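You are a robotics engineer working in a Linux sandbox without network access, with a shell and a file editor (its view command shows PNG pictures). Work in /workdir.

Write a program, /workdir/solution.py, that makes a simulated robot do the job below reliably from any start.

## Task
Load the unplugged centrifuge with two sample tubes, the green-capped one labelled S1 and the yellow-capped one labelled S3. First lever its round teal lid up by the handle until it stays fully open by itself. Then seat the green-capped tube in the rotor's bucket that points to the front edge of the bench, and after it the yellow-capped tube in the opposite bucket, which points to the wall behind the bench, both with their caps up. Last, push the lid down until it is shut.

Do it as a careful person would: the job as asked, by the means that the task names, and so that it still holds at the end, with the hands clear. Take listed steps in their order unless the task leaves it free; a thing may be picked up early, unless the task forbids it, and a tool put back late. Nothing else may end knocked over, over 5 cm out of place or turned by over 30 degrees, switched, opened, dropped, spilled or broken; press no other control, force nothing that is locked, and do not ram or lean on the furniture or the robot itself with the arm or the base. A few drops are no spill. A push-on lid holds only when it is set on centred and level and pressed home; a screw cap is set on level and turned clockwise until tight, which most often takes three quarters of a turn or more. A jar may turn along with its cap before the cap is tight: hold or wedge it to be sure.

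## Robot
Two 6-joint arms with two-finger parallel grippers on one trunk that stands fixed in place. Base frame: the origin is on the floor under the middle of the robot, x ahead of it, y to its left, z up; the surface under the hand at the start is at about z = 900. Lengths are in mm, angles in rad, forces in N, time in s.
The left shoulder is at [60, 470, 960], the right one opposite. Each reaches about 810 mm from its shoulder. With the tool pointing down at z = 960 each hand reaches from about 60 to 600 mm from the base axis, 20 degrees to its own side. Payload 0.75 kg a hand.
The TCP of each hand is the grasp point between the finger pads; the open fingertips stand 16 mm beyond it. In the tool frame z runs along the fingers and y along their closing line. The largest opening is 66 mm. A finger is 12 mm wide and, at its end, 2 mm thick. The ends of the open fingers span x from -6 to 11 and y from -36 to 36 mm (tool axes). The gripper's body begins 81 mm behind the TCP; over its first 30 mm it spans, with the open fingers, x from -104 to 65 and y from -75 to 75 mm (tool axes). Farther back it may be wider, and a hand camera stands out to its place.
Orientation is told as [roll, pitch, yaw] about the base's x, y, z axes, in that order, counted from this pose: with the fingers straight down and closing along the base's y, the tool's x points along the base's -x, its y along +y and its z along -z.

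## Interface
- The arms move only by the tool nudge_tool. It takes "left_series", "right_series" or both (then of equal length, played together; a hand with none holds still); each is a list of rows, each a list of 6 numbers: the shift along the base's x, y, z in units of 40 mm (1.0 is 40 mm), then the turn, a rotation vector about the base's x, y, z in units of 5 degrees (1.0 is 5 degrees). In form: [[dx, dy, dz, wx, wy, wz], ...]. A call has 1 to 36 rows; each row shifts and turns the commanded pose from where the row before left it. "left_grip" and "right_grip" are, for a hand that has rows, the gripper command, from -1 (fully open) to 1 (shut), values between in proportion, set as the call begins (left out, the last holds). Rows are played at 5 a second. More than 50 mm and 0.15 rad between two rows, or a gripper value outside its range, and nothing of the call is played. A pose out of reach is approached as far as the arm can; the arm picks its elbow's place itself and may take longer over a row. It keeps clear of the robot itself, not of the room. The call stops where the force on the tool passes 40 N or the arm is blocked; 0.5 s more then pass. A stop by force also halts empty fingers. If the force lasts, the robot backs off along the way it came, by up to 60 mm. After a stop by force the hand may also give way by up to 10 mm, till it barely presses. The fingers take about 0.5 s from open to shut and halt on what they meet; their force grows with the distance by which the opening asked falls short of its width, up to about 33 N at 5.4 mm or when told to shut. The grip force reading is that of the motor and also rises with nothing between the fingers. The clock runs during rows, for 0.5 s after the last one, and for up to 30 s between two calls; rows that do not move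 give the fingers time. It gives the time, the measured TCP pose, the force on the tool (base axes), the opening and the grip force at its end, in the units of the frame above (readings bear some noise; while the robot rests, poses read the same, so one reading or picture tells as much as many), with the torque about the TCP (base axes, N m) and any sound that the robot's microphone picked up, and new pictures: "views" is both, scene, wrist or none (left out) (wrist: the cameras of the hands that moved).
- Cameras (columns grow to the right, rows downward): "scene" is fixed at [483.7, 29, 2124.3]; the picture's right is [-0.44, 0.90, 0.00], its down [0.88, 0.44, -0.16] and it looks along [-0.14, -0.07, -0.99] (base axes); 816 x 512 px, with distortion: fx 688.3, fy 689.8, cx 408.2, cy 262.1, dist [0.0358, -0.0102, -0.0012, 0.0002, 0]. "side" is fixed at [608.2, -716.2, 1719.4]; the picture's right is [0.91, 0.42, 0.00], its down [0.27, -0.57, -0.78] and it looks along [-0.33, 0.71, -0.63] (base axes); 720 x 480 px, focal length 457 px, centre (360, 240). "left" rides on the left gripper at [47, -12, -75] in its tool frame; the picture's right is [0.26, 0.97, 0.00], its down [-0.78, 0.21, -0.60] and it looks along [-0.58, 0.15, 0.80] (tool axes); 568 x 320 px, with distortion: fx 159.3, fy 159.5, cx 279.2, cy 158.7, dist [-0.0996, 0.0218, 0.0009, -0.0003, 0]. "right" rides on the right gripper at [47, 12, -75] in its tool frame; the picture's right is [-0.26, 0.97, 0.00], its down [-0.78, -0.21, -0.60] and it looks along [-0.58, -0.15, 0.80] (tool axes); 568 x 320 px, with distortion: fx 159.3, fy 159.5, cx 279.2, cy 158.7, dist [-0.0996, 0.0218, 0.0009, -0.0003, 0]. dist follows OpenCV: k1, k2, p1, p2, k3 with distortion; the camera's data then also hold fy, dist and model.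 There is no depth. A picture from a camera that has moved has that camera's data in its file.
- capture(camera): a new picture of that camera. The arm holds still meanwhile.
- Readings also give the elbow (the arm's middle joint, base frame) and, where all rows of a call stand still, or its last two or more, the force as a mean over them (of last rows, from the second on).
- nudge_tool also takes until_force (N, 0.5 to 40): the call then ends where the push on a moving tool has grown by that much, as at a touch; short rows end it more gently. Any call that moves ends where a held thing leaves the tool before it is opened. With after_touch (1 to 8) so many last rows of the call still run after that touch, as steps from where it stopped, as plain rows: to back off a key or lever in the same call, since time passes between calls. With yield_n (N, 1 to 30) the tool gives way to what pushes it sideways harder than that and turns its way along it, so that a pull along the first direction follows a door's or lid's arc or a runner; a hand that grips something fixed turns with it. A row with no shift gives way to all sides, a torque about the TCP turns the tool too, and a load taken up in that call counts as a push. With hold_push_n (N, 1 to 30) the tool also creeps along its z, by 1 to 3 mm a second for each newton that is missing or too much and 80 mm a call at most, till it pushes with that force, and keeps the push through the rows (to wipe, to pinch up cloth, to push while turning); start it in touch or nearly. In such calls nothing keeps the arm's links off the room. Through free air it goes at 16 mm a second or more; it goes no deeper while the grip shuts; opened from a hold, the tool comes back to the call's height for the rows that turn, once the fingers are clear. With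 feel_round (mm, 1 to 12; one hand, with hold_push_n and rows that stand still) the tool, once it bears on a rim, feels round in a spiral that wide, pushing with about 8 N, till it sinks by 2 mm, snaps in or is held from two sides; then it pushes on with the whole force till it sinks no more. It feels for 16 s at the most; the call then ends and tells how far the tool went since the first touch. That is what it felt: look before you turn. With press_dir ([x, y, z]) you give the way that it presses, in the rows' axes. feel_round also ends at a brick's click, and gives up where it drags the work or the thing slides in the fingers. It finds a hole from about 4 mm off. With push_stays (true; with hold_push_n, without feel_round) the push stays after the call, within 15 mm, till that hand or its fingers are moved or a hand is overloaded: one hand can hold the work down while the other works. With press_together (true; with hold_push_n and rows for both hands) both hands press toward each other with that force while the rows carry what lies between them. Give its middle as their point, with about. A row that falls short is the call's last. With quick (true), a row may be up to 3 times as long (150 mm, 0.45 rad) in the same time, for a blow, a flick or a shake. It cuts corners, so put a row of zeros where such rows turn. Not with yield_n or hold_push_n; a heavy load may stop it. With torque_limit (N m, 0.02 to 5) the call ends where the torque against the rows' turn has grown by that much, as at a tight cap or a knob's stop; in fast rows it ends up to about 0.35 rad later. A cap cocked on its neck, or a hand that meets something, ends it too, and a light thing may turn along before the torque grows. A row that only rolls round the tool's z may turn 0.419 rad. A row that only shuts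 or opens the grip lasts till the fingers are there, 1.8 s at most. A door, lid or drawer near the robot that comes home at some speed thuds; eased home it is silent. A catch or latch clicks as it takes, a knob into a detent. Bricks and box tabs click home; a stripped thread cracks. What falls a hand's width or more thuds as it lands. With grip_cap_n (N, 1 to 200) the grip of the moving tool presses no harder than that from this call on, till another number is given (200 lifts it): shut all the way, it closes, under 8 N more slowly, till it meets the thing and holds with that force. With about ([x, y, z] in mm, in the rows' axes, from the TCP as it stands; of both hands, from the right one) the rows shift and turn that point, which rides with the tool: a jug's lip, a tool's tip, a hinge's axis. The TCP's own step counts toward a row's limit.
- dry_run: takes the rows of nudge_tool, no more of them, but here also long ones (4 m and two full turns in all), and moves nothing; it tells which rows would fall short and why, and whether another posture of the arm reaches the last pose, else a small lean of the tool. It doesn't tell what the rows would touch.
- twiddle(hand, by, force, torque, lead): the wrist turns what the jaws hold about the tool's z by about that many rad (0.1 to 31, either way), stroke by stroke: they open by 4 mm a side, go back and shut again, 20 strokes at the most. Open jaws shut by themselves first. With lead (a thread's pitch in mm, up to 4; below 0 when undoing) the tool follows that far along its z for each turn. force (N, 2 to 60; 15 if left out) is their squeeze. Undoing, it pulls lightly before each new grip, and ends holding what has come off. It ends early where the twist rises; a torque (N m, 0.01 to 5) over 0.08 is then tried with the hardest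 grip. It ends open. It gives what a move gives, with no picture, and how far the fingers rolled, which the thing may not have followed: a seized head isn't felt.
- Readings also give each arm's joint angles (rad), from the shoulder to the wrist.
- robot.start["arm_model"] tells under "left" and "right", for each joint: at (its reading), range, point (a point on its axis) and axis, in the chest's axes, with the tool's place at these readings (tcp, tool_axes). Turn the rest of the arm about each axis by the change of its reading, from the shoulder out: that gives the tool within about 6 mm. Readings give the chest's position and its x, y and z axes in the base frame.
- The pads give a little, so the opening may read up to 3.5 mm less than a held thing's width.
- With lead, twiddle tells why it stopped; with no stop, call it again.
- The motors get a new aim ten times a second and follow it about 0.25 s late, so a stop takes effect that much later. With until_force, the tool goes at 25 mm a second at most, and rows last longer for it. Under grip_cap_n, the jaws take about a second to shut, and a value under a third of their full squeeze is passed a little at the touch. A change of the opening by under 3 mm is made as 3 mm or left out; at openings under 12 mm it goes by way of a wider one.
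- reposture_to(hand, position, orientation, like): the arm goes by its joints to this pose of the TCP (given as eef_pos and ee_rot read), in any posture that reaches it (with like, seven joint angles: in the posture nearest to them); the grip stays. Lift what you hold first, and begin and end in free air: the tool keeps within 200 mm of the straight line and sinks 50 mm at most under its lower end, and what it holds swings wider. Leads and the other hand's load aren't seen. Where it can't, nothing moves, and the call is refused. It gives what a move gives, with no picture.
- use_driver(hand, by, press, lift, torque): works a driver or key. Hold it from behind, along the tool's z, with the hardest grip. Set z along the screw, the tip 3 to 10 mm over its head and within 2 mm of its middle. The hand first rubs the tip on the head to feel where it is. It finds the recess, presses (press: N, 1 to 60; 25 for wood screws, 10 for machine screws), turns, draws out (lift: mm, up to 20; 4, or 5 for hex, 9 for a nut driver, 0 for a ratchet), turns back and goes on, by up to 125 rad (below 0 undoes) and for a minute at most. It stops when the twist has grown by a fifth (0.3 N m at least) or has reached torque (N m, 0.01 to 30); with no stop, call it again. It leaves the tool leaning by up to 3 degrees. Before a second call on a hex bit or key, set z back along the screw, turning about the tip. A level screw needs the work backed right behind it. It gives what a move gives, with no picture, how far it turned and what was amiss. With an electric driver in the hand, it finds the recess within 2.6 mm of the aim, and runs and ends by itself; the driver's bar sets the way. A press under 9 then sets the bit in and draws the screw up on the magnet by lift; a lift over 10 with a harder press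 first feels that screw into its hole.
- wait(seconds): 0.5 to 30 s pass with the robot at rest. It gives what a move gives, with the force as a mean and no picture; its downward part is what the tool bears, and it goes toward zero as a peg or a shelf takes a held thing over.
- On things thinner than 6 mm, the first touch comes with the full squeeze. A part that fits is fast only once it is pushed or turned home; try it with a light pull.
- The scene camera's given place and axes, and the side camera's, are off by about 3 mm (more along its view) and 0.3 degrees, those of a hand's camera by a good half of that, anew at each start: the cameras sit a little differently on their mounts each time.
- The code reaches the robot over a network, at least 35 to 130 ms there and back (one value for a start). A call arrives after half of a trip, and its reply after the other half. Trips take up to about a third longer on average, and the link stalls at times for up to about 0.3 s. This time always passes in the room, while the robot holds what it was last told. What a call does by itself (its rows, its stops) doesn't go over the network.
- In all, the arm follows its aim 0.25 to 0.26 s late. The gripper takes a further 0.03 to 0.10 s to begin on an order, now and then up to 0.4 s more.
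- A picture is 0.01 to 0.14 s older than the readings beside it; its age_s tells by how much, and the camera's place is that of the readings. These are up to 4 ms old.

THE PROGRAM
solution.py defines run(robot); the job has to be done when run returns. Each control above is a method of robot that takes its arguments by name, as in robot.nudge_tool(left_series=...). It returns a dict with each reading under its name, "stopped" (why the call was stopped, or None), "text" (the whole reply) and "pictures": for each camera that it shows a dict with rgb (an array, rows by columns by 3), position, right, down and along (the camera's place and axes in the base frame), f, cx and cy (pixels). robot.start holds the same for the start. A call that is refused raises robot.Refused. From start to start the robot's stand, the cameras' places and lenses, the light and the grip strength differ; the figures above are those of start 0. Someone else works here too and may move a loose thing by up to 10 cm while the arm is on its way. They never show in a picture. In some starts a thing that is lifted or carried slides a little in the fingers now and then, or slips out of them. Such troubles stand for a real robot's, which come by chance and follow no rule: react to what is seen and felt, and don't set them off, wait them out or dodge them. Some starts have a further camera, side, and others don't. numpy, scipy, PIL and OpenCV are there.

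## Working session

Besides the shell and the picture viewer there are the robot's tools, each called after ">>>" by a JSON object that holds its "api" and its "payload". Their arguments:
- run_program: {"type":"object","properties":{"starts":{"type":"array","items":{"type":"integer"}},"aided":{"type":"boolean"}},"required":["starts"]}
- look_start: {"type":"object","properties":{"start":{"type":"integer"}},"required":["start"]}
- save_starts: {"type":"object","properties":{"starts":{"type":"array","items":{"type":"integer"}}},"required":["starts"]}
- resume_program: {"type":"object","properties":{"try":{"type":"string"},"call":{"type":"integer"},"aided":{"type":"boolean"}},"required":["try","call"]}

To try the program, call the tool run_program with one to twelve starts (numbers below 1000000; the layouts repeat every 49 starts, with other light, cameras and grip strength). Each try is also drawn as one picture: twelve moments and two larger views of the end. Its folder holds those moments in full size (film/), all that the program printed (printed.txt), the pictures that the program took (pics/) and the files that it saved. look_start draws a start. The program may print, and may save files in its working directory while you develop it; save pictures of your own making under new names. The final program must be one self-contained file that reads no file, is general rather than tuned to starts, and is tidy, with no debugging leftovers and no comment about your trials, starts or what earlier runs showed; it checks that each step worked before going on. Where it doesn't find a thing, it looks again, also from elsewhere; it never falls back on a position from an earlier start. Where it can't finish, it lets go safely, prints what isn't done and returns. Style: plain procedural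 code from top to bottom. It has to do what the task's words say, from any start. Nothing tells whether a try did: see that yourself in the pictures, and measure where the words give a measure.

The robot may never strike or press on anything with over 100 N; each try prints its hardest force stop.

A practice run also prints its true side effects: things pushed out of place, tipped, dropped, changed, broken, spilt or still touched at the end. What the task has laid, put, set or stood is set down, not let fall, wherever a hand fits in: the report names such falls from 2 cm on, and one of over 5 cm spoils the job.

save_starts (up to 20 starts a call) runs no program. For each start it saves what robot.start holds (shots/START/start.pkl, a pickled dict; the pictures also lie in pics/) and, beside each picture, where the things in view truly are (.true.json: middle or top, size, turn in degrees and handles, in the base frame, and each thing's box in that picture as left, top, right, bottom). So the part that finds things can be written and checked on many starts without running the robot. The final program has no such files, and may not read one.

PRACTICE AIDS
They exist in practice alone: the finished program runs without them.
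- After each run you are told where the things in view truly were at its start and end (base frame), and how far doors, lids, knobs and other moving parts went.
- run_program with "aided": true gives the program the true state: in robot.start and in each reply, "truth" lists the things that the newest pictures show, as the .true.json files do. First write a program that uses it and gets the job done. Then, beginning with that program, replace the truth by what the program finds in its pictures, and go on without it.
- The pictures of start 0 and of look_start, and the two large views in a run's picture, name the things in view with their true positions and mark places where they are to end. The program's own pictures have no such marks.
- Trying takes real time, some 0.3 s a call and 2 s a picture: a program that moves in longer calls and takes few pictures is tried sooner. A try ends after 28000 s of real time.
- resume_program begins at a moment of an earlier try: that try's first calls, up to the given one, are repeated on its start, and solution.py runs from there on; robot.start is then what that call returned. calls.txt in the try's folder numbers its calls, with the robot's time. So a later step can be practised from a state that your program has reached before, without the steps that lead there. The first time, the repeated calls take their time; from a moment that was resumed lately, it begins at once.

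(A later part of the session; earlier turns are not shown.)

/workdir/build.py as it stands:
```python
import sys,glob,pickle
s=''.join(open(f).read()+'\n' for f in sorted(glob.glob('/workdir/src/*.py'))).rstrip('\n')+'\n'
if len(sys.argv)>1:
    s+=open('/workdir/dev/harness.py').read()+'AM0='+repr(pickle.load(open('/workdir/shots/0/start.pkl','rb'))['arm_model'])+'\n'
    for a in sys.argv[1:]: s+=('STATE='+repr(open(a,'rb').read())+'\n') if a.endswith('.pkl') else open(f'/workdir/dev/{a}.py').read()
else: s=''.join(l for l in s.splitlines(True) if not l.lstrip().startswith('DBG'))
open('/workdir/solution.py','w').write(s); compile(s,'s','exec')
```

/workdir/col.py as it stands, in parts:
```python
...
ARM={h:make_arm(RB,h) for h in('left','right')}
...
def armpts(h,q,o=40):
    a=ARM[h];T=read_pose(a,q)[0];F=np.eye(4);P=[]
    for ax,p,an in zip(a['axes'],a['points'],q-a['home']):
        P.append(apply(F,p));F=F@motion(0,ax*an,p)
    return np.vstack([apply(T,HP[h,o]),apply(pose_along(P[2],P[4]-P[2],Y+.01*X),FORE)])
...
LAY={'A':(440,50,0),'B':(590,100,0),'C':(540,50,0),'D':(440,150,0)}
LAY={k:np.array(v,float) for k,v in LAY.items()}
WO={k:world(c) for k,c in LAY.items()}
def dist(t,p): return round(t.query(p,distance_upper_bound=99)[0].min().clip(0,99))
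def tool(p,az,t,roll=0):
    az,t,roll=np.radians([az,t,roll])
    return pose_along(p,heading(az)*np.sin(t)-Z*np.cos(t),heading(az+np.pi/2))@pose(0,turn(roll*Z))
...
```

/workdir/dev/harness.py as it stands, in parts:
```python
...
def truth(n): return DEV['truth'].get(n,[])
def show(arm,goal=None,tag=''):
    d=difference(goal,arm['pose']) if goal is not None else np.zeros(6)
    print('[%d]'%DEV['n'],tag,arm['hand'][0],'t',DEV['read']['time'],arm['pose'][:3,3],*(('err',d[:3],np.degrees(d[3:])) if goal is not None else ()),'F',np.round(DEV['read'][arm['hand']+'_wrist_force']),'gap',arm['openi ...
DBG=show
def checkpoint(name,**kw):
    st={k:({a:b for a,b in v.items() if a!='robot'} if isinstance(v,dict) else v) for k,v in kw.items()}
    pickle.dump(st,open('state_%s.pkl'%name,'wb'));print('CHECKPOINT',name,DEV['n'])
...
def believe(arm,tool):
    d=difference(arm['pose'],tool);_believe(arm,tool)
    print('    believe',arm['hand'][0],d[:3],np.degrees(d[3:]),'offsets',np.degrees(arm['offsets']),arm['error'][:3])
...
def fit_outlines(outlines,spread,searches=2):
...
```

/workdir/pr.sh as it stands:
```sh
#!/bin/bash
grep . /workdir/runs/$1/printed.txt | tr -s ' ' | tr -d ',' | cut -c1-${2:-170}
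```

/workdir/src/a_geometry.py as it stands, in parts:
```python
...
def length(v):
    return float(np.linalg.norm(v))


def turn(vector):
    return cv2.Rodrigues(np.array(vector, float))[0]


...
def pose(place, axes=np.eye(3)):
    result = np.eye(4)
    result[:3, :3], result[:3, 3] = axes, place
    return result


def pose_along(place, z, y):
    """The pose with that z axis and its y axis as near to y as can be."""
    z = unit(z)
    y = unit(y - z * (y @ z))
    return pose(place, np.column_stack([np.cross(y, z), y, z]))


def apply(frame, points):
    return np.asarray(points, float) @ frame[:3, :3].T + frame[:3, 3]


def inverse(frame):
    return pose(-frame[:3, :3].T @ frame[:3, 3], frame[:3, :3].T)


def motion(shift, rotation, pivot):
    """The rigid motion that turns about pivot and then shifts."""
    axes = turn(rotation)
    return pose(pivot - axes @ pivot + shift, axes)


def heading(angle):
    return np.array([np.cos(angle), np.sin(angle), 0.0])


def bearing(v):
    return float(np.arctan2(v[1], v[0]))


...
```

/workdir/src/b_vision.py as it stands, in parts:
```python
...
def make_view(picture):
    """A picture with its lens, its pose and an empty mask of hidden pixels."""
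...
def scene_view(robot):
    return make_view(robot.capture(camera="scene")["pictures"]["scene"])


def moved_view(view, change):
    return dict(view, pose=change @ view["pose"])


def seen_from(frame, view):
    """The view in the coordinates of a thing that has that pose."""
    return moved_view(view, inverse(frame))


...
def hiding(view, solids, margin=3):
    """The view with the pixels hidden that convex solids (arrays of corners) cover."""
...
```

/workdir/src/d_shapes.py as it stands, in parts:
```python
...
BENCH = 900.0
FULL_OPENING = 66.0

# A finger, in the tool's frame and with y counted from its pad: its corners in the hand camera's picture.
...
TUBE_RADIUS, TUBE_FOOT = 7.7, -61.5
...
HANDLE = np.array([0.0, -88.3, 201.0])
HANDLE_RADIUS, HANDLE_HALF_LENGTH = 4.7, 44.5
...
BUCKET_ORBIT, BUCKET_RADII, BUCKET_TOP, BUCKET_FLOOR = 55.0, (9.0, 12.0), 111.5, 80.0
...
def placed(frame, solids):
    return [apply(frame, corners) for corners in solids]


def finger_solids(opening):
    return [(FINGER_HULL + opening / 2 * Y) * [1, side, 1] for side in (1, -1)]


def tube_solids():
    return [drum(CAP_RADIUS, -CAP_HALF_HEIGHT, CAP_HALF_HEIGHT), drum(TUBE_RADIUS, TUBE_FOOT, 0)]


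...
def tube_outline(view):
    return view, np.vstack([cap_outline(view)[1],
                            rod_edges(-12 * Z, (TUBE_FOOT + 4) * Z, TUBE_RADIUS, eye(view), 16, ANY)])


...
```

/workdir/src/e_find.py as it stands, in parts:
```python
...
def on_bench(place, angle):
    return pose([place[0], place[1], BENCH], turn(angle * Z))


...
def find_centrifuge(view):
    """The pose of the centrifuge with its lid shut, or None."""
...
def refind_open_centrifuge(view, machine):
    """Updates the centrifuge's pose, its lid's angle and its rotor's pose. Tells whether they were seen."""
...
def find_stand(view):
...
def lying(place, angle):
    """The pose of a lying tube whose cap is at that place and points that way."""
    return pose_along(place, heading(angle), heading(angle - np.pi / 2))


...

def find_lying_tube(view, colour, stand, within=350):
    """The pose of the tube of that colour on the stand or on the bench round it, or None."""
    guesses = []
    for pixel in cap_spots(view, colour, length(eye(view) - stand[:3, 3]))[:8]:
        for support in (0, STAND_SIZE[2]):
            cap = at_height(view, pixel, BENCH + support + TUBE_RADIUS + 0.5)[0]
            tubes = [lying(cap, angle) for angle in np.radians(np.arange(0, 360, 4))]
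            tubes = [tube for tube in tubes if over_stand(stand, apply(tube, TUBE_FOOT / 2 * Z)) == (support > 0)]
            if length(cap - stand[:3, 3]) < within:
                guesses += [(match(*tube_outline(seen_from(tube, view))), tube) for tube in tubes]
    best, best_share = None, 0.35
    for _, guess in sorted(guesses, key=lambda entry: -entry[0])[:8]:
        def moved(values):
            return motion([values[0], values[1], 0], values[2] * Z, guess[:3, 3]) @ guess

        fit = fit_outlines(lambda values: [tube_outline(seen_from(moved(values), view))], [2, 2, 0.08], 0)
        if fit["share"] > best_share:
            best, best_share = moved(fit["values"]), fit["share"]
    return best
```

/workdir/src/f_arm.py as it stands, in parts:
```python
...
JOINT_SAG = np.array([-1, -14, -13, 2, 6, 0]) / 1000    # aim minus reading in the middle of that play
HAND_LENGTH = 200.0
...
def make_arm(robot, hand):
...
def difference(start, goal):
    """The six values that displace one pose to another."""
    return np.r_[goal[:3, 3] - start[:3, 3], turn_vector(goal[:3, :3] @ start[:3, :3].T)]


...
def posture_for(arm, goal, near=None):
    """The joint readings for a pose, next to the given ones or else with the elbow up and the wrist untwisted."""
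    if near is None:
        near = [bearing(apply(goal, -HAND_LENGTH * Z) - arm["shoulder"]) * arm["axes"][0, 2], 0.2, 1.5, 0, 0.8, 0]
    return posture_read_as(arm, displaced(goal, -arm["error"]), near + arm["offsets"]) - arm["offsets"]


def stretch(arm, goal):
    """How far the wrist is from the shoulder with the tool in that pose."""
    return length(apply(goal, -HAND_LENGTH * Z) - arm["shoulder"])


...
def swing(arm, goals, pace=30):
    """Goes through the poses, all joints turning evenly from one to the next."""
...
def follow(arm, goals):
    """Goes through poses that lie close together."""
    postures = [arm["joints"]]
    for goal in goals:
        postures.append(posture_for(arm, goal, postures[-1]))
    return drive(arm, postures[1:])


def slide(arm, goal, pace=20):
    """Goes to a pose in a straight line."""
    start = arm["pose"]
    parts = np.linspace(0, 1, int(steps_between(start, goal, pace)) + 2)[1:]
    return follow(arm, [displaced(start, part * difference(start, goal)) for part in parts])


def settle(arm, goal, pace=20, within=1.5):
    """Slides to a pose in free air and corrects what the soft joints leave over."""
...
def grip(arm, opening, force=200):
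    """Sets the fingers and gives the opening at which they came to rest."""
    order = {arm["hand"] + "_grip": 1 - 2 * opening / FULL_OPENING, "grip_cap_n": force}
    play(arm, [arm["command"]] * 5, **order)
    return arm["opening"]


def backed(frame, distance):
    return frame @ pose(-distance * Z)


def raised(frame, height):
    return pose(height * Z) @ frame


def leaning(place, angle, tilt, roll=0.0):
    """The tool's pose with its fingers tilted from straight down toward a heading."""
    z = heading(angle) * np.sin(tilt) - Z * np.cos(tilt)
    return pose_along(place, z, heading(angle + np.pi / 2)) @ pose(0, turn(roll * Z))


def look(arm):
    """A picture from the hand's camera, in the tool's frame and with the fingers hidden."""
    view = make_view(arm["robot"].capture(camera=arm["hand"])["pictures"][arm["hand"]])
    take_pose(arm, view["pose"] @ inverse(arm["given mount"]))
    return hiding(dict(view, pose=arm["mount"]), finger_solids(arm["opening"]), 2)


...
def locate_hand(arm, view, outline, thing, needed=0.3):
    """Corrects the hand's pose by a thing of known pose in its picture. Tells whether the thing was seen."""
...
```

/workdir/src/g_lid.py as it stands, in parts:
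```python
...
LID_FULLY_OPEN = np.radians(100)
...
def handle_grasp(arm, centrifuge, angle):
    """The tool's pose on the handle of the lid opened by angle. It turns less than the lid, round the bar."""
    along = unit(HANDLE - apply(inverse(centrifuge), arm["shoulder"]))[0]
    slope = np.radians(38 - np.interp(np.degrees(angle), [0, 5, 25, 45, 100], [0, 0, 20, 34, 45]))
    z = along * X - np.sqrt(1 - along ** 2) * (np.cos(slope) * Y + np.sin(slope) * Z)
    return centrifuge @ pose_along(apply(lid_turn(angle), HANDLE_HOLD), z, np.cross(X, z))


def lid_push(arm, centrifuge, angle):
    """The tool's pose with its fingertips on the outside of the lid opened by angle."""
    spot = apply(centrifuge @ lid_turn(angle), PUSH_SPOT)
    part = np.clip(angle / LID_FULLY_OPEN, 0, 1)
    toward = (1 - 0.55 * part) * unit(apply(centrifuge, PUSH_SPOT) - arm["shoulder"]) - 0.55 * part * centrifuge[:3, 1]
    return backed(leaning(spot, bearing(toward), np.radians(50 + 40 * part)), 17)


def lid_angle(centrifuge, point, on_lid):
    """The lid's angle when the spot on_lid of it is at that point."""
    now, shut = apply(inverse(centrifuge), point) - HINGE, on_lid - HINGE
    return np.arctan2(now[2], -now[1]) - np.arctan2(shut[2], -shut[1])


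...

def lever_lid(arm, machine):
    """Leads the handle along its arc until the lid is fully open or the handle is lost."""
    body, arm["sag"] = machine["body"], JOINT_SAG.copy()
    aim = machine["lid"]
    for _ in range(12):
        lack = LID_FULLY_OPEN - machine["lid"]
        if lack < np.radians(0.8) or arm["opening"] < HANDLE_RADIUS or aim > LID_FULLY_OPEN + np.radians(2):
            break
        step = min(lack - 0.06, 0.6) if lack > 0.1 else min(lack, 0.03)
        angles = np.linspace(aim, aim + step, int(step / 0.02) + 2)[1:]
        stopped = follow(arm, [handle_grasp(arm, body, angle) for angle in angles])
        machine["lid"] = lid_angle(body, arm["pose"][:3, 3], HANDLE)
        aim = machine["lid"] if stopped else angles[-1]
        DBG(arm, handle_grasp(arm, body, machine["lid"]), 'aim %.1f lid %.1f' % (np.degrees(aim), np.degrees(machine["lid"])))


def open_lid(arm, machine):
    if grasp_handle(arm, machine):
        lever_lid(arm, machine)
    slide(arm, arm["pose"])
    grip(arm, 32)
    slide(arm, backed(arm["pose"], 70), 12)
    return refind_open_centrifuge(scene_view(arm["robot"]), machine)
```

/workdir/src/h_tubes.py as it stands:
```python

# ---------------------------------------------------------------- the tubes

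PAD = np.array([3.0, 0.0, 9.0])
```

```bash
cd /workdir && python - <<'E'
s=open('src/g_lid.py').read()
a=s.index('def lever_lid');b=s.index('def open_lid')
s=s[:a]+'''def lever_lid(arm, machine):
    """Leads the handle along its arc until the lid is fully open or the handle is lost."""
    body, aim, arm["sag"] = machine["body"], machine["lid"], JOINT_SAG.copy()
    for _ in range(12):
        lack = LID_FULLY_OPEN - machine["lid"]
        if lack < np.radians(0.7) or arm["opening"] < HANDLE_RADIUS or aim > LID_FULLY_OPEN + np.radians(5):
            break
        step = min(lack - 0.08, 0.6) if lack > 0.14 else min(lack, 0.05)
        angles = np.linspace(aim, aim + step, int(step / 0.02) + 2)[1:]
        stopped = follow(arm, [handle_grasp(arm, body, angle) for angle in angles])
        machine["lid"] = lid_angle(body, arm["pose"][:3, 3], HANDLE)
        aim = machine["lid"] if stopped else angles[-1]
        if machine["lid"] > np.radians(85):
            refind_open_centrifuge(scene_view(arm["robot"]), machine)
        DBG(arm, None, 'aim %.1f lid %.1f' % (np.degrees(aim), np.degrees(machine["lid"])))


'''+s[b:]
open('src/g_lid.py','w').write(s)
s=open('src/e_find.py').read()
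a=s.index('    best, best_share = None, 0.35')
s=s[:a]+'''    fits = [fit_lying_tube(view, guess, 2, 0) for _, guess in sorted(guesses, key=lambda entry: -entry[0])[:8]]
    return max(fits + [(None, 0.35)], key=lambda entry: entry[1])[0]


def fit_held_tube(view, guess, shift, tilt):
    """The pose of a tube in the air near guess, and the share of its outline that is seen."""
    def moved(values):
        return guess @ pose(values[:3], turn([values[3], values[4], 0]))

    fit = fit_outlines(lambda values: [tube_outline(seen_from(moved(values), view))],
                       np.r_[np.ones(3) * shift, np.ones(2) * tilt], 3)
    return moved(fit["values"]), fit["share"]
'''
s=s.replace('''def find_lying_tube(''','''def fit_lying_tube(view, guess, shift, searches):
    def moved(values):
        return motion([values[0], values[1], 0], values[2] * Z, guess[:3, 3]) @ guess

    fit = fit_outlines(lambda values: [tube_outline(seen_from(moved(values), view))], [shift, shift, 0.08], searches)
    return moved(fit["values"]), fit["share"]


def find_lying_tube(''')
open('src/e_find.py','w').write(s)
open('src/h_tubes.py','w').write('''
# ---------------------------------------------------------------- the tubes
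# Only the right hand reaches the stand and only the left one both buckets, so each tube is handed over.

PAD = np.array([3.0, 0.0, 9.0])     # the middle of the finger pads in the tool's frame
BODY_HOLD = 44.0                    # how far from its cap the right hand takes a tube
TIP_CLEARANCE = 2.2
TUBE_GRIP = 25


def body_hold(tilt):
    """A tube's pose in the tool's frame when it is taken from above with the tool tilted toward its foot."""
    way = X * np.cos(tilt) - Z * np.sin(tilt)
    depth = FINGER_TIP - (TUBE_RADIUS + 0.5 - TIP_CLEARANCE - 6 * abs(np.sin(tilt))) / np.cos(tilt)
    return pose_along([PAD[0], 0, depth] + BODY_HOLD * way, way, Y)


def cap_hold(tilt):
    """A tube's pose in the tool's frame when it hangs upright by its cap from a tool with that tilt."""
    return pose_along(PAD, -X * np.sin(tilt) - Z * np.cos(tilt), Y)


def pick_tube(arm, tube, stand):
    """Lifts a lying tube. Gives its pose in the tool's frame, or None."""
    holds = [body_hold(tilt) for tilt in np.radians([12, 16, 20, 24, 6, 0, -6, -12])]
    hold = min(holds, key=lambda hold: max(stretch(arm, tube @ inverse(hold)), 570))
    swing(arm, [tube @ inverse(hold) @ pose([-15, 0, -90])])
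    grip(arm, FULL_OPENING)
    for distance in (35, 6, 0):
        view = look(arm)
        if not locate_hand(arm, hiding(view, placed(inverse(arm["pose"]) @ tube, tube_solids())), stand_outline, stand):
            return None
        if distance > 0:
            tube, share = fit_lying_tube(moved_view(view, arm["pose"]), tube, 3, 2)
            if share < 0.3:
                return None
        if distance == 6:
            grip(arm, 36)
        settle(arm, backed(tube @ inverse(hold), distance), 8, 1.5 + 0.1 * distance)
        DBG(arm, backed(tube @ inverse(hold), distance))
    grip(arm, 0, TUBE_GRIP)
    DBG(arm, tube @ inverse(hold), 'gripped')
    hold = inverse(arm["pose"]) @ tube
    slide(arm, raised(arm["pose"], 45), 8)
    hold, share = fit_held_tube(look(arm), hold, 2, 0.06)
    return hold if share > 0.3 and arm["opening"] > TUBE_RADIUS else None


def seated(machine, side):
    """The place of the cap of a tube that stands in the bucket on that side (-1 front, 1 back)."""
    return apply(machine["rotor"], [side * BUCKET_ORBIT, 0, BUCKET_FLOOR - TUBE_FOOT])


def seating_tilt(arm, cap):
    """The steepest tilt of the tool with which the hand reaches a seated cap at ease."""
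    way = bearing(cap - arm["shoulder"])
    return min(np.radians(np.arange(38, 55, 2)), key=lambda tilt: max(stretch(arm, leaning(cap, way, tilt)), 565))


def hand_over(right, left, machine, given, wanted):
    """Brings the cap of the tube in the right hand between the left fingers. Gives its pose in these, or None."""
    place = apply(machine["body"], [-70, -140, 230])
    taking = leaning(place, bearing(place - left["shoulder"]), np.radians(68), np.radians(45))
    swing(left, [taking])
    grip(left, 50)
    DBG(left, taking)
    swing(right, [backed(left["pose"], -65) @ wanted @ inverse(given)])
    for distance, doubt in ((25, 10), (0, 4), (0, 2), (0, 2), (0, 2)):
        view, guess = look(left), inverse(left["pose"]) @ right["pose"]
        hold, share = fit_held_tube(hiding(view, placed(guess, finger_solids(right["opening"]))), guess @ given, doubt, 0.04)
        if share < 0.25:
            return None
        believe(right, left["pose"] @ hold @ inverse(given))
        if length(difference(hold, wanted)[:3]) < 1.5:
            break
        settle(right, backed(left["pose"], -distance) @ wanted @ inverse(given), 8, 1.2 + 0.1 * distance)
        DBG(right, backed(left["pose"], -distance) @ wanted @ inverse(given))
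    grip(left, 0, TUBE_GRIP)
    DBG(left, None, 'gripped')
    grip(right, 40)
    slide(right, backed(right["pose"], 30) @ pose(-40 * X), 10)
    hold, share = fit_held_tube(look(left), wanted, 2, 0.08)
    return hold
''')
s=open('src/d_shapes.py').read()
s=s.replace("FULL_OPENING = 66.0\n","FULL_OPENING, FINGER_TIP = 66.0, 17.0\n")
open('src/d_shapes.py','w').write(s)
E
cat > x11.py <<'E'
from col import *
L,R=ARM['left'],ARM['right'];print(L['shoulder'])
def path(h,goals,W,o=40,other=None):
    qs=[posture_for(ARM[h],g) if np.ndim(g)==2 else g for g in goals]
    return [min(dist(W,armpts(h,q,o)) for q in np.linspace(a,b,12)) for a,b in zip(qs,qs[1:])]
for k,C in LAY.items():
    c=on_bench(C,0);M={'body':c,'rotor':c}
    for y in(-250,-370):
        tube=lying(C+[-47,y,938],np.pi);print(k,[round(stretch(R,tube@inverse(body_hold(np.radians(g))))) for g in(0,12,16,20,24)],posture_for(R,tube@inverse(body_hold(.2))))
    place=apply(c,[-70,-140,230]);T=leaning(place,bearing(place-L['shoulder']),np.radians(68),np.radians(45));ql=posture_for(L,T);LT=cKDTree(armpts('left',ql,66))
    for side in(-1,1):
        t=seating_tilt(L,seated(M,side))
        for g in(-12,12,24):
            G=T@cap_hold(t)@inverse(body_hold(np.radians(g)));G0=backed(T,-65)@cap_hold(t)@inverse(body_hold(np.radians(g)));P=raised(lying(C+[-47,-310-60*side,938],np.pi)@inverse(body_hold(np.radians(g))),45)
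            print('  ',side,round(np.degrees(t)),g,round(stretch(R,G0)),round(stretch(R,G)),posture_for(R,G),path('right',[P,G0,G,backed(G,30)@pose(-40*X)],WO[k]),path('right',[P,G0,G,backed(G,30)@pose(-40*X)],LT))
    B=backed(handle_grasp(L,c,LID_FULLY_OPEN),70)
    print('  left',ql,'B',posture_for(L,B),B[:3,3],path('left',[B,T],WO[k]))
E
python x11.py
```

```text
[ 60.2 470.  960.1]
A [503, 469, 458, 446, 435] [ 0.7  0.3  1.6 -0.1  1.1  0.7]
A [450, 412, 399, 386, 372] [ 0.4  0.1  1.8 -0.1  1.   0.5]
   -1 38 -12 417 415 [0.4 0.2 1.8 1.6 1.2 0.4] [23, 45, 42] [58, 29, 29]
   -1 38 12 398 408 [ 0.5 -0.   1.9  1.2  0.7  0.8] [23, 54, 54] [42, 24, 24]
   -1 38 24 400 416 [ 0.6 -0.1  1.8  0.8  0.6  1.3] [24, 54, 54] [27, 20, 20]
   1 38 -12 417 415 [0.4 0.2 1.8 1.6 1.2 0.4] [19, 45, 42] [87, 29, 29]
   1 38 12 398 408 [ 0.5 -0.   1.9  1.2  0.7  0.8] [23, 54, 54] [88, 24, 24]
   1 38 24 400 416 [ 0.6 -0.1  1.8  0.8  0.6  1.3] [27, 54, 54] [85, 20, 20]
  left [ 1.1  0.3  1.3 -0.   0.3 -0.8] B [-0.1 -0.5  2.1  1.7  1.  -0. ] [ 384.1  322.3 1261.4] [0]
B [647, 611, 598, 586, 573] [ 0.6  1.1  0.1 -0.1  1.8  0.5]
B [597, 557, 544, 530, 516] [ 0.4  0.6  1.  -0.1  1.3  0.4]
   -1 38 -12 632 615 [0.4 1.2 0.  1.4 1.5 1.2] [6, 49, 50] [63, 23, 23]
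   -1 38 12 596 585 [0.4 0.7 0.7 1.  1.2 1.1] [17, 48, 48] [33, 24, 24]
   -1 38 24 583 577 [0.5 0.6 0.8 0.8 1.1 1.2] [25, 50, 50] [23, 20, 20]
   1 54 -12 663 645 [0.4 1.2 0.1 1.7 1.6 1.1] [4, 63, 63] [39, 4, 4]
   1 54 12 619 605 [0.4 1.1 0.1 1.3 1.4 1.2] [18, 37, 37] [76, 23, 23]
   1 54 24 601 590 [0.4 0.8 0.7 1.1 1.2 1.1] [21, 38, 38] [82, 19, 19]
  left [ 0.8  0.5  1.  -0.   0.4 -0.8] B [-0.1 -0.1  1.8  1.7  0.8 -0.1] [ 523.1  362.6 1262.6] [0]
C [582, 545, 533, 520, 507] [ 0.6  0.6  1.1 -0.1  1.3  0.6]
C [537, 497, 483, 469, 455] [ 0.3  0.4  1.4 -0.1  1.2  0.4]
   -1 38 -12 545 531 [0.3 0.6 1.2 1.5 1.4 0.7] [13, 49, 49] [65, 29, 29]
   -1 38 12 513 506 [0.4 0.3 1.4 1.1 1.  0.9] [22, 51, 51] [40, 24, 24]
   -1 38 24 503 503 [0.5 0.3 1.4 0.9 0.9 1.1] [24, 52, 52] [25, 20, 20]
   1 52 -12 571 555 [0.3 0.8 1.  1.6 1.6 0.7] [10, 39, 37] [82, 29, 29]
   1 52 12 530 520 [0.4 0.5 1.3 1.4 1.2 0.7] [15, 40, 40] [82, 23, 23]
   1 52 24 515 509 [0.4 0.4 1.3 1.2 1.  0.9] [17, 42, 42] [82, 19, 19]
  left [ 0.9  0.6  0.9 -0.   0.5 -0.8] B [ 0.  -0.2  1.9  1.8  0.8 -0.1] [ 477.9  317.3 1262. ] [1]
D [563, 533, 523, 513, 503] [ 0.8  0.5  1.2 -0.2  1.3  0.9]
D [492, 458, 446, 434, 422] [ 0.6  0.3  1.6 -0.1  1.1  0.7]
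   -1 38 -12 475 479 [0.6 0.4 1.5 1.6 1.1 0.5] [26, 50, 48] [57, 29, 29]
   -1 38 12 457 472 [0.7 0.2 1.6 1.1 0.7 1. ] [24, 52, 52] [41, 24, 24]
   -1 38 24 460 480 [0.8 0.2 1.5 0.6 0.6 1.5] [24, 53, 53] [26, 20, 20]
   1 38 -12 475 479 [0.6 0.4 1.5 1.6 1.1 0.5] [20, 50, 48] [83, 29, 29]
   1 38 12 457 472 [0.7 0.2 1.6 1.1 0.7 1. ] [23, 52, 52] [88, 24, 24]
   1 38 24 460 480 [0.8 0.2 1.5 0.6 0.6 1.5] [25, 53, 53] [85, 20, 20]
  left [ 1.   0.   1.7 -0.   0.2 -0.8] B [-0.5 -0.5  2.1  1.7  1.3  0. ] [ 378.8  418.1 1261.9] [1]
```

```bash
cd /workdir && cat > x12.py <<'E'
from col import *
L,R=ARM['left'],ARM['right']
for k,C in LAY.items():
    c=on_bench(C,0);M={'body':c,'rotor':c}
    for side in(-1,1):
        cap=seated(M,side);print(k,side,round(np.degrees(bearing(cap-L['shoulder']))))
        for t in ((30,34,38,44) if side<0 or k in 'AD' else (42,46,50,54)):
            out=[]
            for az in(-55,-45,-35,-25,-15,-5):
                G=backed(tool(cap+5*Z,az,t),9)
                out.append('%d:%d/%d/%d'%(az,stretch(L,raised(G,40)),*[dist(WO[k],armpts('left',posture_for(L,raised(G,h)),40)) for h in(0,50)]))
            print('   t',t,'  '.join(out))
E
python x12.py; ./pr.sh 011_start2 | tail -30; cat dev/t5.py | head -40
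```

```text
A -1 -52
   t 30 -55:525/6/38  -45:526/6/41  -35:530/7/42  -25:537/8/44  -15:546/10/46  -5:558/12/48
   t 34 -55:511/5/36  -45:512/5/41  -35:516/6/42  -25:524/7/44  -15:535/7/46  -5:548/10/48
   t 38 -55:496/4/30  -45:497/4/38  -35:502/4/41  -25:511/5/44  -15:523/6/46  -5:538/8/47
   t 44 -55:474/2/24  -45:476/1/31  -35:482/2/35  -25:492/2/43  -15:506/3/45  -5:524/5/47
A 1 -44
   t 30 -55:588/2/2  -45:586/1/3  -35:588/1/2  -25:592/1/4  -15:600/7/4  -5:610/13/13
   t 34 -55:574/2/3  -45:572/2/2  -35:573/2/1  -25:579/6/11  -15:587/13/18  -5:599/20/19
   t 38 -55:560/1/1  -45:557/1/2  -35:559/2/1  -25:565/7/16  -15:575/18/24  -5:588/24/30
   t 44 -55:539/1/2  -45:536/2/2  -35:538/4/4  -25:545/7/20  -15:556/22/31  -5:571/24/41
B -1 -38
   t 30 -55:589/6/40  -45:585/6/41  -35:584/7/42  -25:587/8/44  -15:593/10/46  -5:601/12/47
   t 34 -55:575/5/39  -45:571/5/41  -35:570/6/42  -25:573/7/44  -15:579/7/46  -5:589/10/48
   t 38 -55:561/4/30  -45:556/4/38  -35:555/4/41  -25:559/5/44  -15:566/6/46  -5:577/8/47
   t 44 -55:541/2/24  -45:535/1/31  -35:534/2/35  -25:538/2/43  -15:546/3/45  -5:559/5/47
B 1 -32
   t 42 -55:631/2/1  -45:623/2/1  -35:620/9/8  -25:621/24/28  -15:626/21/40  -5:637/18/46
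   t 46 -55:619/1/1  -45:610/3/2  -35:606/10/8  -25:607/24/30  -15:613/24/45  -5:624/6/52
   t 50 -55:606/1/2  -45:596/1/2  -35:592/8/13  -25:593/21/33  -15:600/24/47  -5:612/24/51
   t 54 -55:594/1/1  -45:584/2/1  -35:579/7/11  -25:580/15/35  -15:588/21/47  -5:601/24/49
C -1 -45
   t 30 -55:582/6/40  -45:580/6/41  -35:582/7/42  -25:587/8/44  -15:594/10/46  -5:605/12/45
   t 34 -55:568/5/39  -45:566/5/41  -35:568/6/42  -25:573/7/44  -15:582/7/46  -5:594/10/48
   t 38 -55:553/4/30  -45:551/4/38  -35:553/4/41  -25:559/5/44  -15:569/6/46  -5:582/8/47
   t 44 -55:532/2/24  -45:530/1/31  -35:532/2/35  -25:539/2/43  -15:551/3/45  -5:566/5/47
C 1 -38
   t 42 -55:615/1/1  -45:610/2/2  -35:609/3/3  -25:613/17/17  -15:621/24/35  -5:634/19/46
   t 46 -55:602/2/1  -45:596/1/1  -35:595/4/2  -25:599/20/21  -15:608/24/39  -5:622/24/50
   t 50 -55:589/1/1  -45:582/1/2  -35:581/3/6  -25:586/21/25  -15:596/24/43  -5:611/24/50
   t 54 -55:577/1/2  -45:569/2/1  -35:568/3/5  -25:573/15/27  -15:584/21/47  -5:600/24/49
D -1 -45
   t 30 -55:468/6/40  -45:466/6/41  -35:468/7/42  -25:472/8/44  -15:480/10/46  -5:489/12/48
   t 34 -55:454/5/39  -45:452/5/41  -35:454/6/42  -25:459/7/44  -15:467/7/46  -5:478/10/48
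   t 38 -55:440/4/30  -45:438/4/38  -35:439/4/41  -25:445/5/44  -15:455/6/46  -5:467/8/47
   t 44 -55:418/2/24  -45:416/1/31  -35:418/2/35  -25:425/2/43  -15:436/3/45  -5:451/5/47
D 1 -36
   t 30 -55:538/1/2  -45:534/4/10  -35:532/15/21  -25:535/25/33  -15:540/25/42  -5:548/25/50
   t 34 -55:524/1/2  -45:519/2/8  -35:518/14/20  -25:520/24/34  -15:526/24/47  -5:535/24/51
   t 38 -55:510/1/4  -45:505/2/4  -35:503/10/19  -25:506/24/35  -15:513/24/49  -5:523/24/51
   t 44 -55:490/1/2  -45:483/1/4  -35:482/8/19  -25:485/24/37  -15:493/24/48  -5:505/24/51
 left t 44.0 cmd [ 340. 330. 1270.] err [-2. 1.3 -0.4] [ 0.3 1.6 -1.4] F [1.6 1.0 -9.2] gap 29.8 
 left t 46.2 cmd [ 350. 100. 1230.] err [-7.4 2.9 4.7] [ 0.5 0.7 -1. ] F [-8.0 12.2 -14.5] gap 29.8 
 left t 47.9 cmd [ 477.4 52.1 1145.3] err [-11.8 1.9 1.4] [ 1. 1.5 -1.7] F [-15.7 14.9 -11.4] gap 29.8 
 left t 48.7 cmd [ 481.8 53.1 1148.6] err [-11.4 1.2 1.6] [ 0.9 1.2 -1.8] F [-15.6 15.4 -11.8] gap 29.8 
 left t 49.7 cmd [ 496.4 48.8 1108.4] err [-11. 1.9 1.9] [ 0.6 1.1 -1.4] F [-17.9 16.7 -12.8] gap 29.8 
 left t 50.5 cmd [ 496. 48.1 1108.1] err [-11.1 1.7 2.4] [ 0.3 1. -1.7] F [-18.8 17.0 -13.7] gap 29.8 
 left t 51.7 cmd [ 541.1 48.3 1127.6] err [ -5.3 -1.5 -14.8] [ 1.7 2.2 -1.6] F [18.0 -16.4 9.2] gap 29.8 
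 left t 52.5 cmd [ 535.3 51.5 1144.8] err [ -2.4 -2. -17.8] [ 1.8 2.1 -1.6] F [20.0 -18.2 10.2] gap 29.8 
 left t 53.7 cmd [ 597.4 52. 1127.8] err [-10.9 1.3 -0.5] [ 0.9 1.3 -1.5] F [-22.8 17.2 -12.0] gap 29.8 
 left t 54.6 cmd [ 605.9 48.7 1110.5] err [-10.7 1.1 -0.1] [ 0.8 0.9 -1.5] F [-5.6 3.0 1.0] gap 29.8 
 left t 55.5 cmd [ 605.7 48.9 1085.1] err [-11.8 -0. 7. ] [ 0.1 0.5 -1.6] F [7.8 -2.5 4.2] gap 29.8 
 left t 56.2 cmd [ 606.8 50. 1078. ] err [-11.8 -0.9 8.4] [ 0.1 0.2 -1.8] F [3.1 -3.3 6.8] gap 29.8 
 left t 57.7 cmd [ 551.8 50.9 1151.6] err [ -2.7 -0.2 -25.5] [ 2.2 2.8 -1.2] F [0.1 0.9 -8.3] gap 29.8 
 left t 58.6 cmd [ 542.7 50.2 1185.5] err [ -1.2 -1.7 -24.6] [ 2.3 2.7 -1.2] F [-0.3 1.3 -9.1] gap 29.8 
 left t 60.4 cmd [ 381.2 31.7 1224.6] err [-2.1 -3.4 -9. ] [ 1.8 1.5 -1.3] F [10.5 -12.9 7.5] gap 19.8 
 left t 61.1 cmd [ 382.1 33.4 1209. ] err [-6. -3.3 -8.7] [ 2.1 1.4 -1.8] F [11.1 -18.4 13.9] gap 19.8 
 right t 64.4 cmd [ 380.1 -119.9 1179.9] err [-1.9 -2.9 1.2] [ 0. -0.1 0.1] F [0.9 -1.6 7.0] gap 20.5 
 right t 65.1 cmd [ 381.9 -117.1 1178.8] err [-2.1 -2.5 -2.9] [0. 0.1 0.2] F [-4.5 -6.7 -0.3] gap 20.5 
def tool(az,t):
    az,t=np.radians([az,t]);d=np.array([np.cos(az),np.sin(az),0])
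    return frame(d*np.sin(t)-[0,0,np.cos(t)],[-d[1],d[0],0])
def run(robot):
    init(robot)
    C=np.array([540,50,0.])
    h='left'
    go(h,[340,330,1270],tool(-30,50))
    go(h,[350,100,1230],tool(-50,40))
    for p,az,t in [([-70,5,1150],-42,40),([-55,0,1110],-42,35),([-10,0,1130],-40,50),([55,0,1110],-38,52),([55,0,1085],-38,50)]:
        reach(h,C+p,tool(az,t),views='both');cap('side')
    reach(h,C+[0,0,1160],tool(-40,50))
    reach(h,[380,30,1200],tool(-50,45),grip=gv(20))
    reach('right',[380,-120,1180],tool(50,75),grip=gv(20),views='both');cap('left');cap('side')
    dump()
    print("\n"*3000)
```

```bash
cd /workdir && python - <<'E'
s=open('src/h_tubes.py').read()
s=s.replace("PAD = np.array([3.0, 0.0, 9.0]) ","PAD = np.array([3.0, 0.0, 10.0])")
s=s.replace("[12, 16, 20, 24, 6, 0, -6, -12]","[12, 16, 20, 24, 28, 6, 0, -6, -12]")
a=s.index('def seating_tilt');b=s.index('    grip(left, 50)')
s=s[:a]+'''def seating_pose(arm, machine, side):
    """The tool's pose at the cap of a seated tube: as steep as reach allows, with the wrist turned off the lid."""
    way = bearing(machine["body"][:3, 0]) - np.radians(20)
    poses = [leaning(seated(machine, side), way, tilt) @ pose(-PAD) for tilt in np.radians(np.arange(38, 55, 2))]
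    return min(poses, key=lambda tool: max(stretch(arm, tool), 555))


def meeting_pose(right, left, machine, giving):
    """The left tool's pose for taking a tube over, beside the centrifuge and where both arms reach at ease."""
    places = [apply(machine["body"], [-70 - shift, -140 - shift, 230]) for shift in (0, 10, 20, 30, 40)]
    poses = [leaning(place, bearing(place - left["shoulder"]), np.radians(68), np.radians(45)) for place in places]
    return min(poses, key=lambda tool: max(stretch(left, tool), stretch(right, tool @ giving), 565))


def over_lid(arm, goal):
    """The poses by which the hand gets to goal, passing above the open lid."""
    ways = [bearing(apply(tool, -HAND_LENGTH * Z) - arm["shoulder"]) for tool in (arm["pose"], goal)]
    return [leaning(arm["shoulder"] + 380 * heading(way) + 440 * Z, way, np.radians(65)) for way in ways] + [goal]


def hand_over(right, left, machine, given, wanted):
    """Brings the cap of the tube in the right hand between the left fingers. Gives its pose in these, or None."""
    taking = meeting_pose(right, left, machine, wanted @ inverse(given))
    swing(left, [taking])
'''+s[b:]
open('src/h_tubes.py','w').write(s)
E
cat > x11.py <<'E'
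from col import *
L,R=ARM['left'],ARM['right'];print(L['shoulder'])
def path(h,goals,W,o=40,other=None):
    qs=[posture_for(ARM[h],g) if np.ndim(g)==2 else g for g in goals]
    return [min(dist(W,armpts(h,q,o)) for q in np.linspace(a,b,16)) for a,b in zip(qs,qs[1:])]
for k,C in LAY.items():
    c=on_bench(C,0);M={'body':c,'rotor':c}
    for side in(-1,1):
        S=seating_pose(L,M,side);t=np.arccos(-S[2,2])
        for g in(12,24):
            gv=cap_hold(t)@inverse(body_hold(np.radians(g)));T=meeting_pose(R,L,M,gv);ql=posture_for(L,T);LT=cKDTree(armpts('left',ql,66))
            G=T@gv;G0=backed(T,-65)@gv;P=raised(lying(C+[-47,-310-60*side,938],np.pi)@inverse(body_hold(np.radians(g))),45)
            print(k,side,round(np.degrees(t)),g,T[:3,3]-C,round(stretch(L,T)),round(stretch(R,G0)),round(stretch(R,G)),path('right',[P,G0,G,backed(G,30)@pose(-40*X)],WO[k]),path('right',[P,G0,G,backed(G,30)@pose(-40*X)],LT),path('left',[T,raised(S,95)],WO[k]))
    B=backed(handle_grasp(L,c,LID_FULLY_OPEN),70);L['pose']=B
    print('  left',path('left',[B]+over_lid(L,T),WO[k]),posture_for(L,over_lid(L,T)[0]));L['pose']=T
    print('  back',path('left',[T]+over_lid(L,backed(lid_push(L,c,LID_FULLY_OPEN),70)),WO[k],16))
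E
python x11.py
```

```text
[ 60.2 470.  960.1]
A -1 38 12 [ -70. -140. 1130.] 516 398 408 [22, 55, 55] [42, 25, 25] [47]
A -1 38 24 [ -70. -140. 1130.] 516 400 416 [24, 55, 55] [27, 21, 21] [47]
A 1 38 12 [ -70. -140. 1130.] 516 398 408 [23, 55, 55] [89, 25, 25] [23]
A 1 38 24 [ -70. -140. 1130.] 516 400 416 [26, 55, 55] [86, 21, 21] [23]
  left [31, 85, 47] [-0.1 -0.2  1.   0.   1.3 -0. ]
  back [47, 85, 35]
B -1 38 12 [ -90. -160. 1130.] 560 562 553 [19, 71, 71] [38, 25, 25] [55]
B -1 38 24 [ -80. -150. 1130.] 559 567 562 [25, 62, 62] [24, 21, 21] [50]
B 1 54 12 [-100. -170. 1130.] 561 567 555 [12, 53, 56] [82, 24, 24] [45]
B 1 54 24 [ -90. -160. 1130.] 560 567 558 [15, 62, 62] [83, 20, 20] [45]
  left [27, 99, 55] [-0.1 -0.2  1.   0.   1.3 -0. ]
  back [55, 99, 33]
C -1 38 12 [ -70. -140. 1130.] 564 513 507 [22, 51, 51] [40, 25, 25] [47]
C -1 38 24 [ -70. -140. 1130.] 564 504 503 [24, 52, 52] [25, 21, 21] [47]
C 1 54 12 [ -70. -140. 1130.] 564 533 522 [14, 39, 39] [82, 24, 24] [42]
C 1 54 24 [ -70. -140. 1130.] 564 518 511 [16, 41, 41] [83, 20, 20] [42]
  left [27, 99, 47] [ 0.  -0.2  1.   0.   1.3 -0. ]
  back [47, 99, 34]
D -1 38 12 [ -70. -140. 1130.] 443 457 471 [23, 52, 52] [41, 25, 25] [47]
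D -1 38 24 [ -70. -140. 1130.] 443 460 479 [24, 53, 53] [25, 21, 21] [47]
D 1 38 12 [ -70. -140. 1130.] 443 457 471 [23, 52, 52] [89, 25, 25] [47]
D 1 38 24 [ -70. -140. 1130.] 443 460 479 [25, 53, 53] [86, 21, 21] [47]
  left [31, 67, 47] [-0.5 -0.2  1.   0.   1.3 -0. ]
  back [47, 67, 34]
```

```bash
cd /workdir && sed -i 's/slide(arm, raised(arm\["pose"\], 45), 8)/slide(arm, backed(raised(arm["pose"], 30), 50), 10)/' src/h_tubes.py && cat > dev/p4.py <<'E'
def tr(tag=''):
    print('   TRUTH',tag,[(t['centre'],t['tilt']) for t in truth('tube cap')],[t['centre'] for t in truth('tube stand')],[t['now'] for t in truth('centrifuge rotor')])
def main(robot):
    R=make_arm(robot,'right');L=make_arm(robot,'left')
    c=find_centrifuge(make_view(robot.start['pictures']['scene']));print(c[:3,3])
    M={'body':c,'rotor':c,'lid':0.0}
    print(open_lid(L,M));print(M['body'][:3,3],np.degrees([bearing(M['body'][:3,0]),M['lid'],bearing(M['rotor'][:3,0])]))
    side=-1
    S=seating_pose(L,M,side);wanted=cap_hold(np.arccos(-S[2,2]))
    swing(L,over_lid(L,backed(meeting_pose(R,L,M,wanted@inverse(body_hold(.3))),120)))
    checkpoint('open',L=L,R=R,M=M)
    v=scene_view(robot);stand=find_stand(v);tube=find_lying_tube(v,'green',stand)
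    given=pick_tube(R,tube,stand);tr('picked');print(given)
    checkpoint('picked',L=L,R=R,M=M,given=given)
    hold=hand_over(R,L,M,given,wanted);tr('handed');print(hold,apply(L['pose'],hold[:3,3]))
    checkpoint('handed',L=L,R=R,M=M,hold=hold)
    swing(R,[R['tool']])
    swing(L,[raised(S,95)])
    for h in(65,42,42):
        v=hiding(look(L),placed(hold,tube_solids()));locate_hand(L,v,chamber_outline,M['rotor']);tr(apply(L['pose'],hold[:3,3]))
        settle(L,raised(S,h),8);show(L,raised(S,h))
E
python build.py p4
```

```text
(no output)
```

>>> {"api": "run_program", "payload": {"starts": [0,2], "aided": true}}

```text
start 0: the program ran to its end; ended at 98 s after 48 calls; force stops 0; side effects: tube is still touched; picture: runs/016_start0/film.png
truly, at the start (base frame, mm): centrifuge lid middle [440.0, 51.0, 1063.0], turned to -0.0 degrees (shut 0.0, open 100.0); sample tube middle [422.0, -200.0, 938.0], turned -90.0 degrees; left centrifuge bucket top [385.0, 50.0, 980.0], turned 0.0 degrees; sample tube middle [422.0, -320.0, 938.0], turned -90.0 degrees; notebook cover middle [390.0, 500.0, 912.0], turned to -0.0 degrees (shut 0.0, open 175.0); notebook middle [390.0, 500.0, 905.0], turned -90.0 degrees; tube cap middle [393.0, -320.0, 938.0], turned -90.0 degrees; bench centrifuge cord middle [457.0, 328.0, 911.0]; tube stand middle [440.0, -260.0, 915.0], turned -90.0 degrees; marker pen middle [550.0, 500.0, 909.0], turned -90.0 degrees; tube cap middle [393.0, -200.0, 938.0], turned -90.0 degrees
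truly, at the end (base frame, mm): centrifuge lid middle [440.0, 213.0, 1187.0], turned to 100.0 degrees (shut 0.0, open 100.0); sample tube middle [389.0, -114.0, 1097.0], turned -176.0 degrees; left centrifuge bucket top [385.0, 50.0, 980.0], turned 0.0 degrees; sample tube middle [422.0, -322.0, 938.0], turned -90.0 degrees; right centrifuge bucket top [495.0, 50.0, 980.0], turned 0.0 degrees; tube cap middle [373.0, -103.0, 1119.0], turned -176.0 degrees; centrifuge start button middle [470.0, -82.0, 942.0], slid to -0.0 (shut 0.0, open 3.0); centrifuge stop button middle [498.0, -82.0, 942.0], slid to -0.0 (shut 0.0, open 3.0); centrifuge rotor middle [440.0, 50.0, 994.0], turned to -0.0 degrees (shut 0.0, open 360.0); centrifuge mains switch middle [535.0, -84.0, 941.0], turned to -12.0 degrees (shut -12.0, open 12.0); tube stand middle [440.0, -260.0, 915.0], turned -90.0 degrees; bench centrifuge middle [440.0, 52.0, 976.0], turned 0.0 degrees; tube cap middle [393.0, -322.0, 938.0], turned -90.0 degrees
truly, parts that move: centrifuge lid turns from 0 (shut) to 100 (open) degrees: -0 at the start, -0 to 100 on the way, 100 at the end; notebook cover turns from 0 (shut) to 175 (open) degrees: -0 at the start, -0 to -0 on the way, -0 at the end; centrifuge rotor turns from 0 (shut) to 360 (open) degrees: -0 at the start, -0 to -0 on the way, -0 at the end; centrifuge start button slides from 0 (shut) to 3 (open) mm: -0 at the start, -0 to -0 on the way, -0 at the end; centrifuge stop button slides from 0 (shut) to 3 (open) mm: -0 at the start, -0 to -0 on the way, -0 at the end; centrifuge mains switch turns from -12 (shut) to 12 (open) degrees: -12 at the start, -12 to -12 on the way, -12 at the end; lid lock bolt slides from 0 (shut) to 20 (open) mm: -0 at the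 start, -0 to -0 on the way, -0 at the end

start 2: the program ran to its end; ended at 137 s after 74 calls; force stops 1, the hardest at 40 N; side effects: tube/cap is still touched; picture: runs/016_start2/film.png
truly, at the start (base frame, mm): centrifuge lid middle [540.0, 51.0, 1063.0], turned to -0.0 degrees (shut 0.0, open 100.0); sample tube middle [522.0, -200.0, 938.0], turned -90.0 degrees; sample tube middle [522.0, -320.0, 938.0], turned -90.0 degrees; notebook cover middle [490.0, 500.0, 912.0], turned to -0.0 degrees (shut 0.0, open 175.0); notebook middle [490.0, 500.0, 905.0], turned -90.0 degrees; tube cap middle [493.0, -320.0, 938.0], turned -90.0 degrees; bench centrifuge cord middle [557.0, 328.0, 911.0]; tube cap middle [493.0, -200.0, 938.0], turned -90.0 degrees; tube stand middle [540.0, -260.0, 915.0], turned -90.0 degrees; marker pen middle [650.0, 500.0, 909.0], turned -90.0 degrees
truly, at the end (base frame, mm): centrifuge lid middle [540.0, 213.0, 1187.0], turned to 100.0 degrees (shut 0.0, open 100.0); sample tube middle [487.0, 47.0, 1052.0], turned -93.0 degrees; left centrifuge bucket top [485.0, 50.0, 980.0], turned 0.0 degrees; sample tube middle [522.0, -319.0, 938.0], turned -90.0 degrees; right centrifuge bucket top [595.0, 50.0, 980.0], turned 0.0 degrees; tube cap middle [487.0, 49.0, 1082.0], turned -93.0 degrees; centrifuge rotor middle [540.0, 50.0, 994.0], turned to 0.0 degrees (shut 0.0, open 360.0); bench centrifuge middle [540.0, 52.0, 976.0], turned 0.0 degrees; centrifuge start button middle [570.0, -82.0, 942.0], slid to -0.0 (shut 0.0, open 3.0); centrifuge stop button middle [598.0, -82.0, 942.0], slid to -0.0 (shut 0.0, open 3.0); centrifuge mains switch middle [635.0, -84.0, 941.0], turned to -12.0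 degrees (shut -12.0, open 12.0); tube cap middle [493.0, -319.0, 938.0], turned -90.0 degrees; bench centrifuge cord middle [557.0, 328.0, 911.0]; tube stand middle [540.0, -260.0, 915.0], turned -90.0 degrees
truly, parts that move: centrifuge lid turns from 0 (shut) to 100 (open) degrees: -0 at the start, -0 to 100 on the way, 100 at the end; notebook cover turns from 0 (shut) to 175 (open) degrees: -0 at the start, -0 to -0 on the way, -0 at the end; centrifuge rotor turns from 0 (shut) to 360 (open) degrees: -0 at the start, -0 to -0 on the way, 0 at the end; centrifuge start button slides from 0 (shut) to 3 (open) mm: -0 at the start, -0 to -0 on the way, -0 at the end; centrifuge stop button slides from 0 (shut) to 3 (open) mm: -0 at the start, -0 to -0 on the way, -0 at the end; centrifuge mains switch turns from -12 (shut) to 12 (open) degrees: -12 at the start, -12 to -12 on the way, -12 at the end; lid lock bolt slides from 0 (shut) to 20 (open) mm: -0 at the start, -0 to -0 on the way, -0 at the end
```

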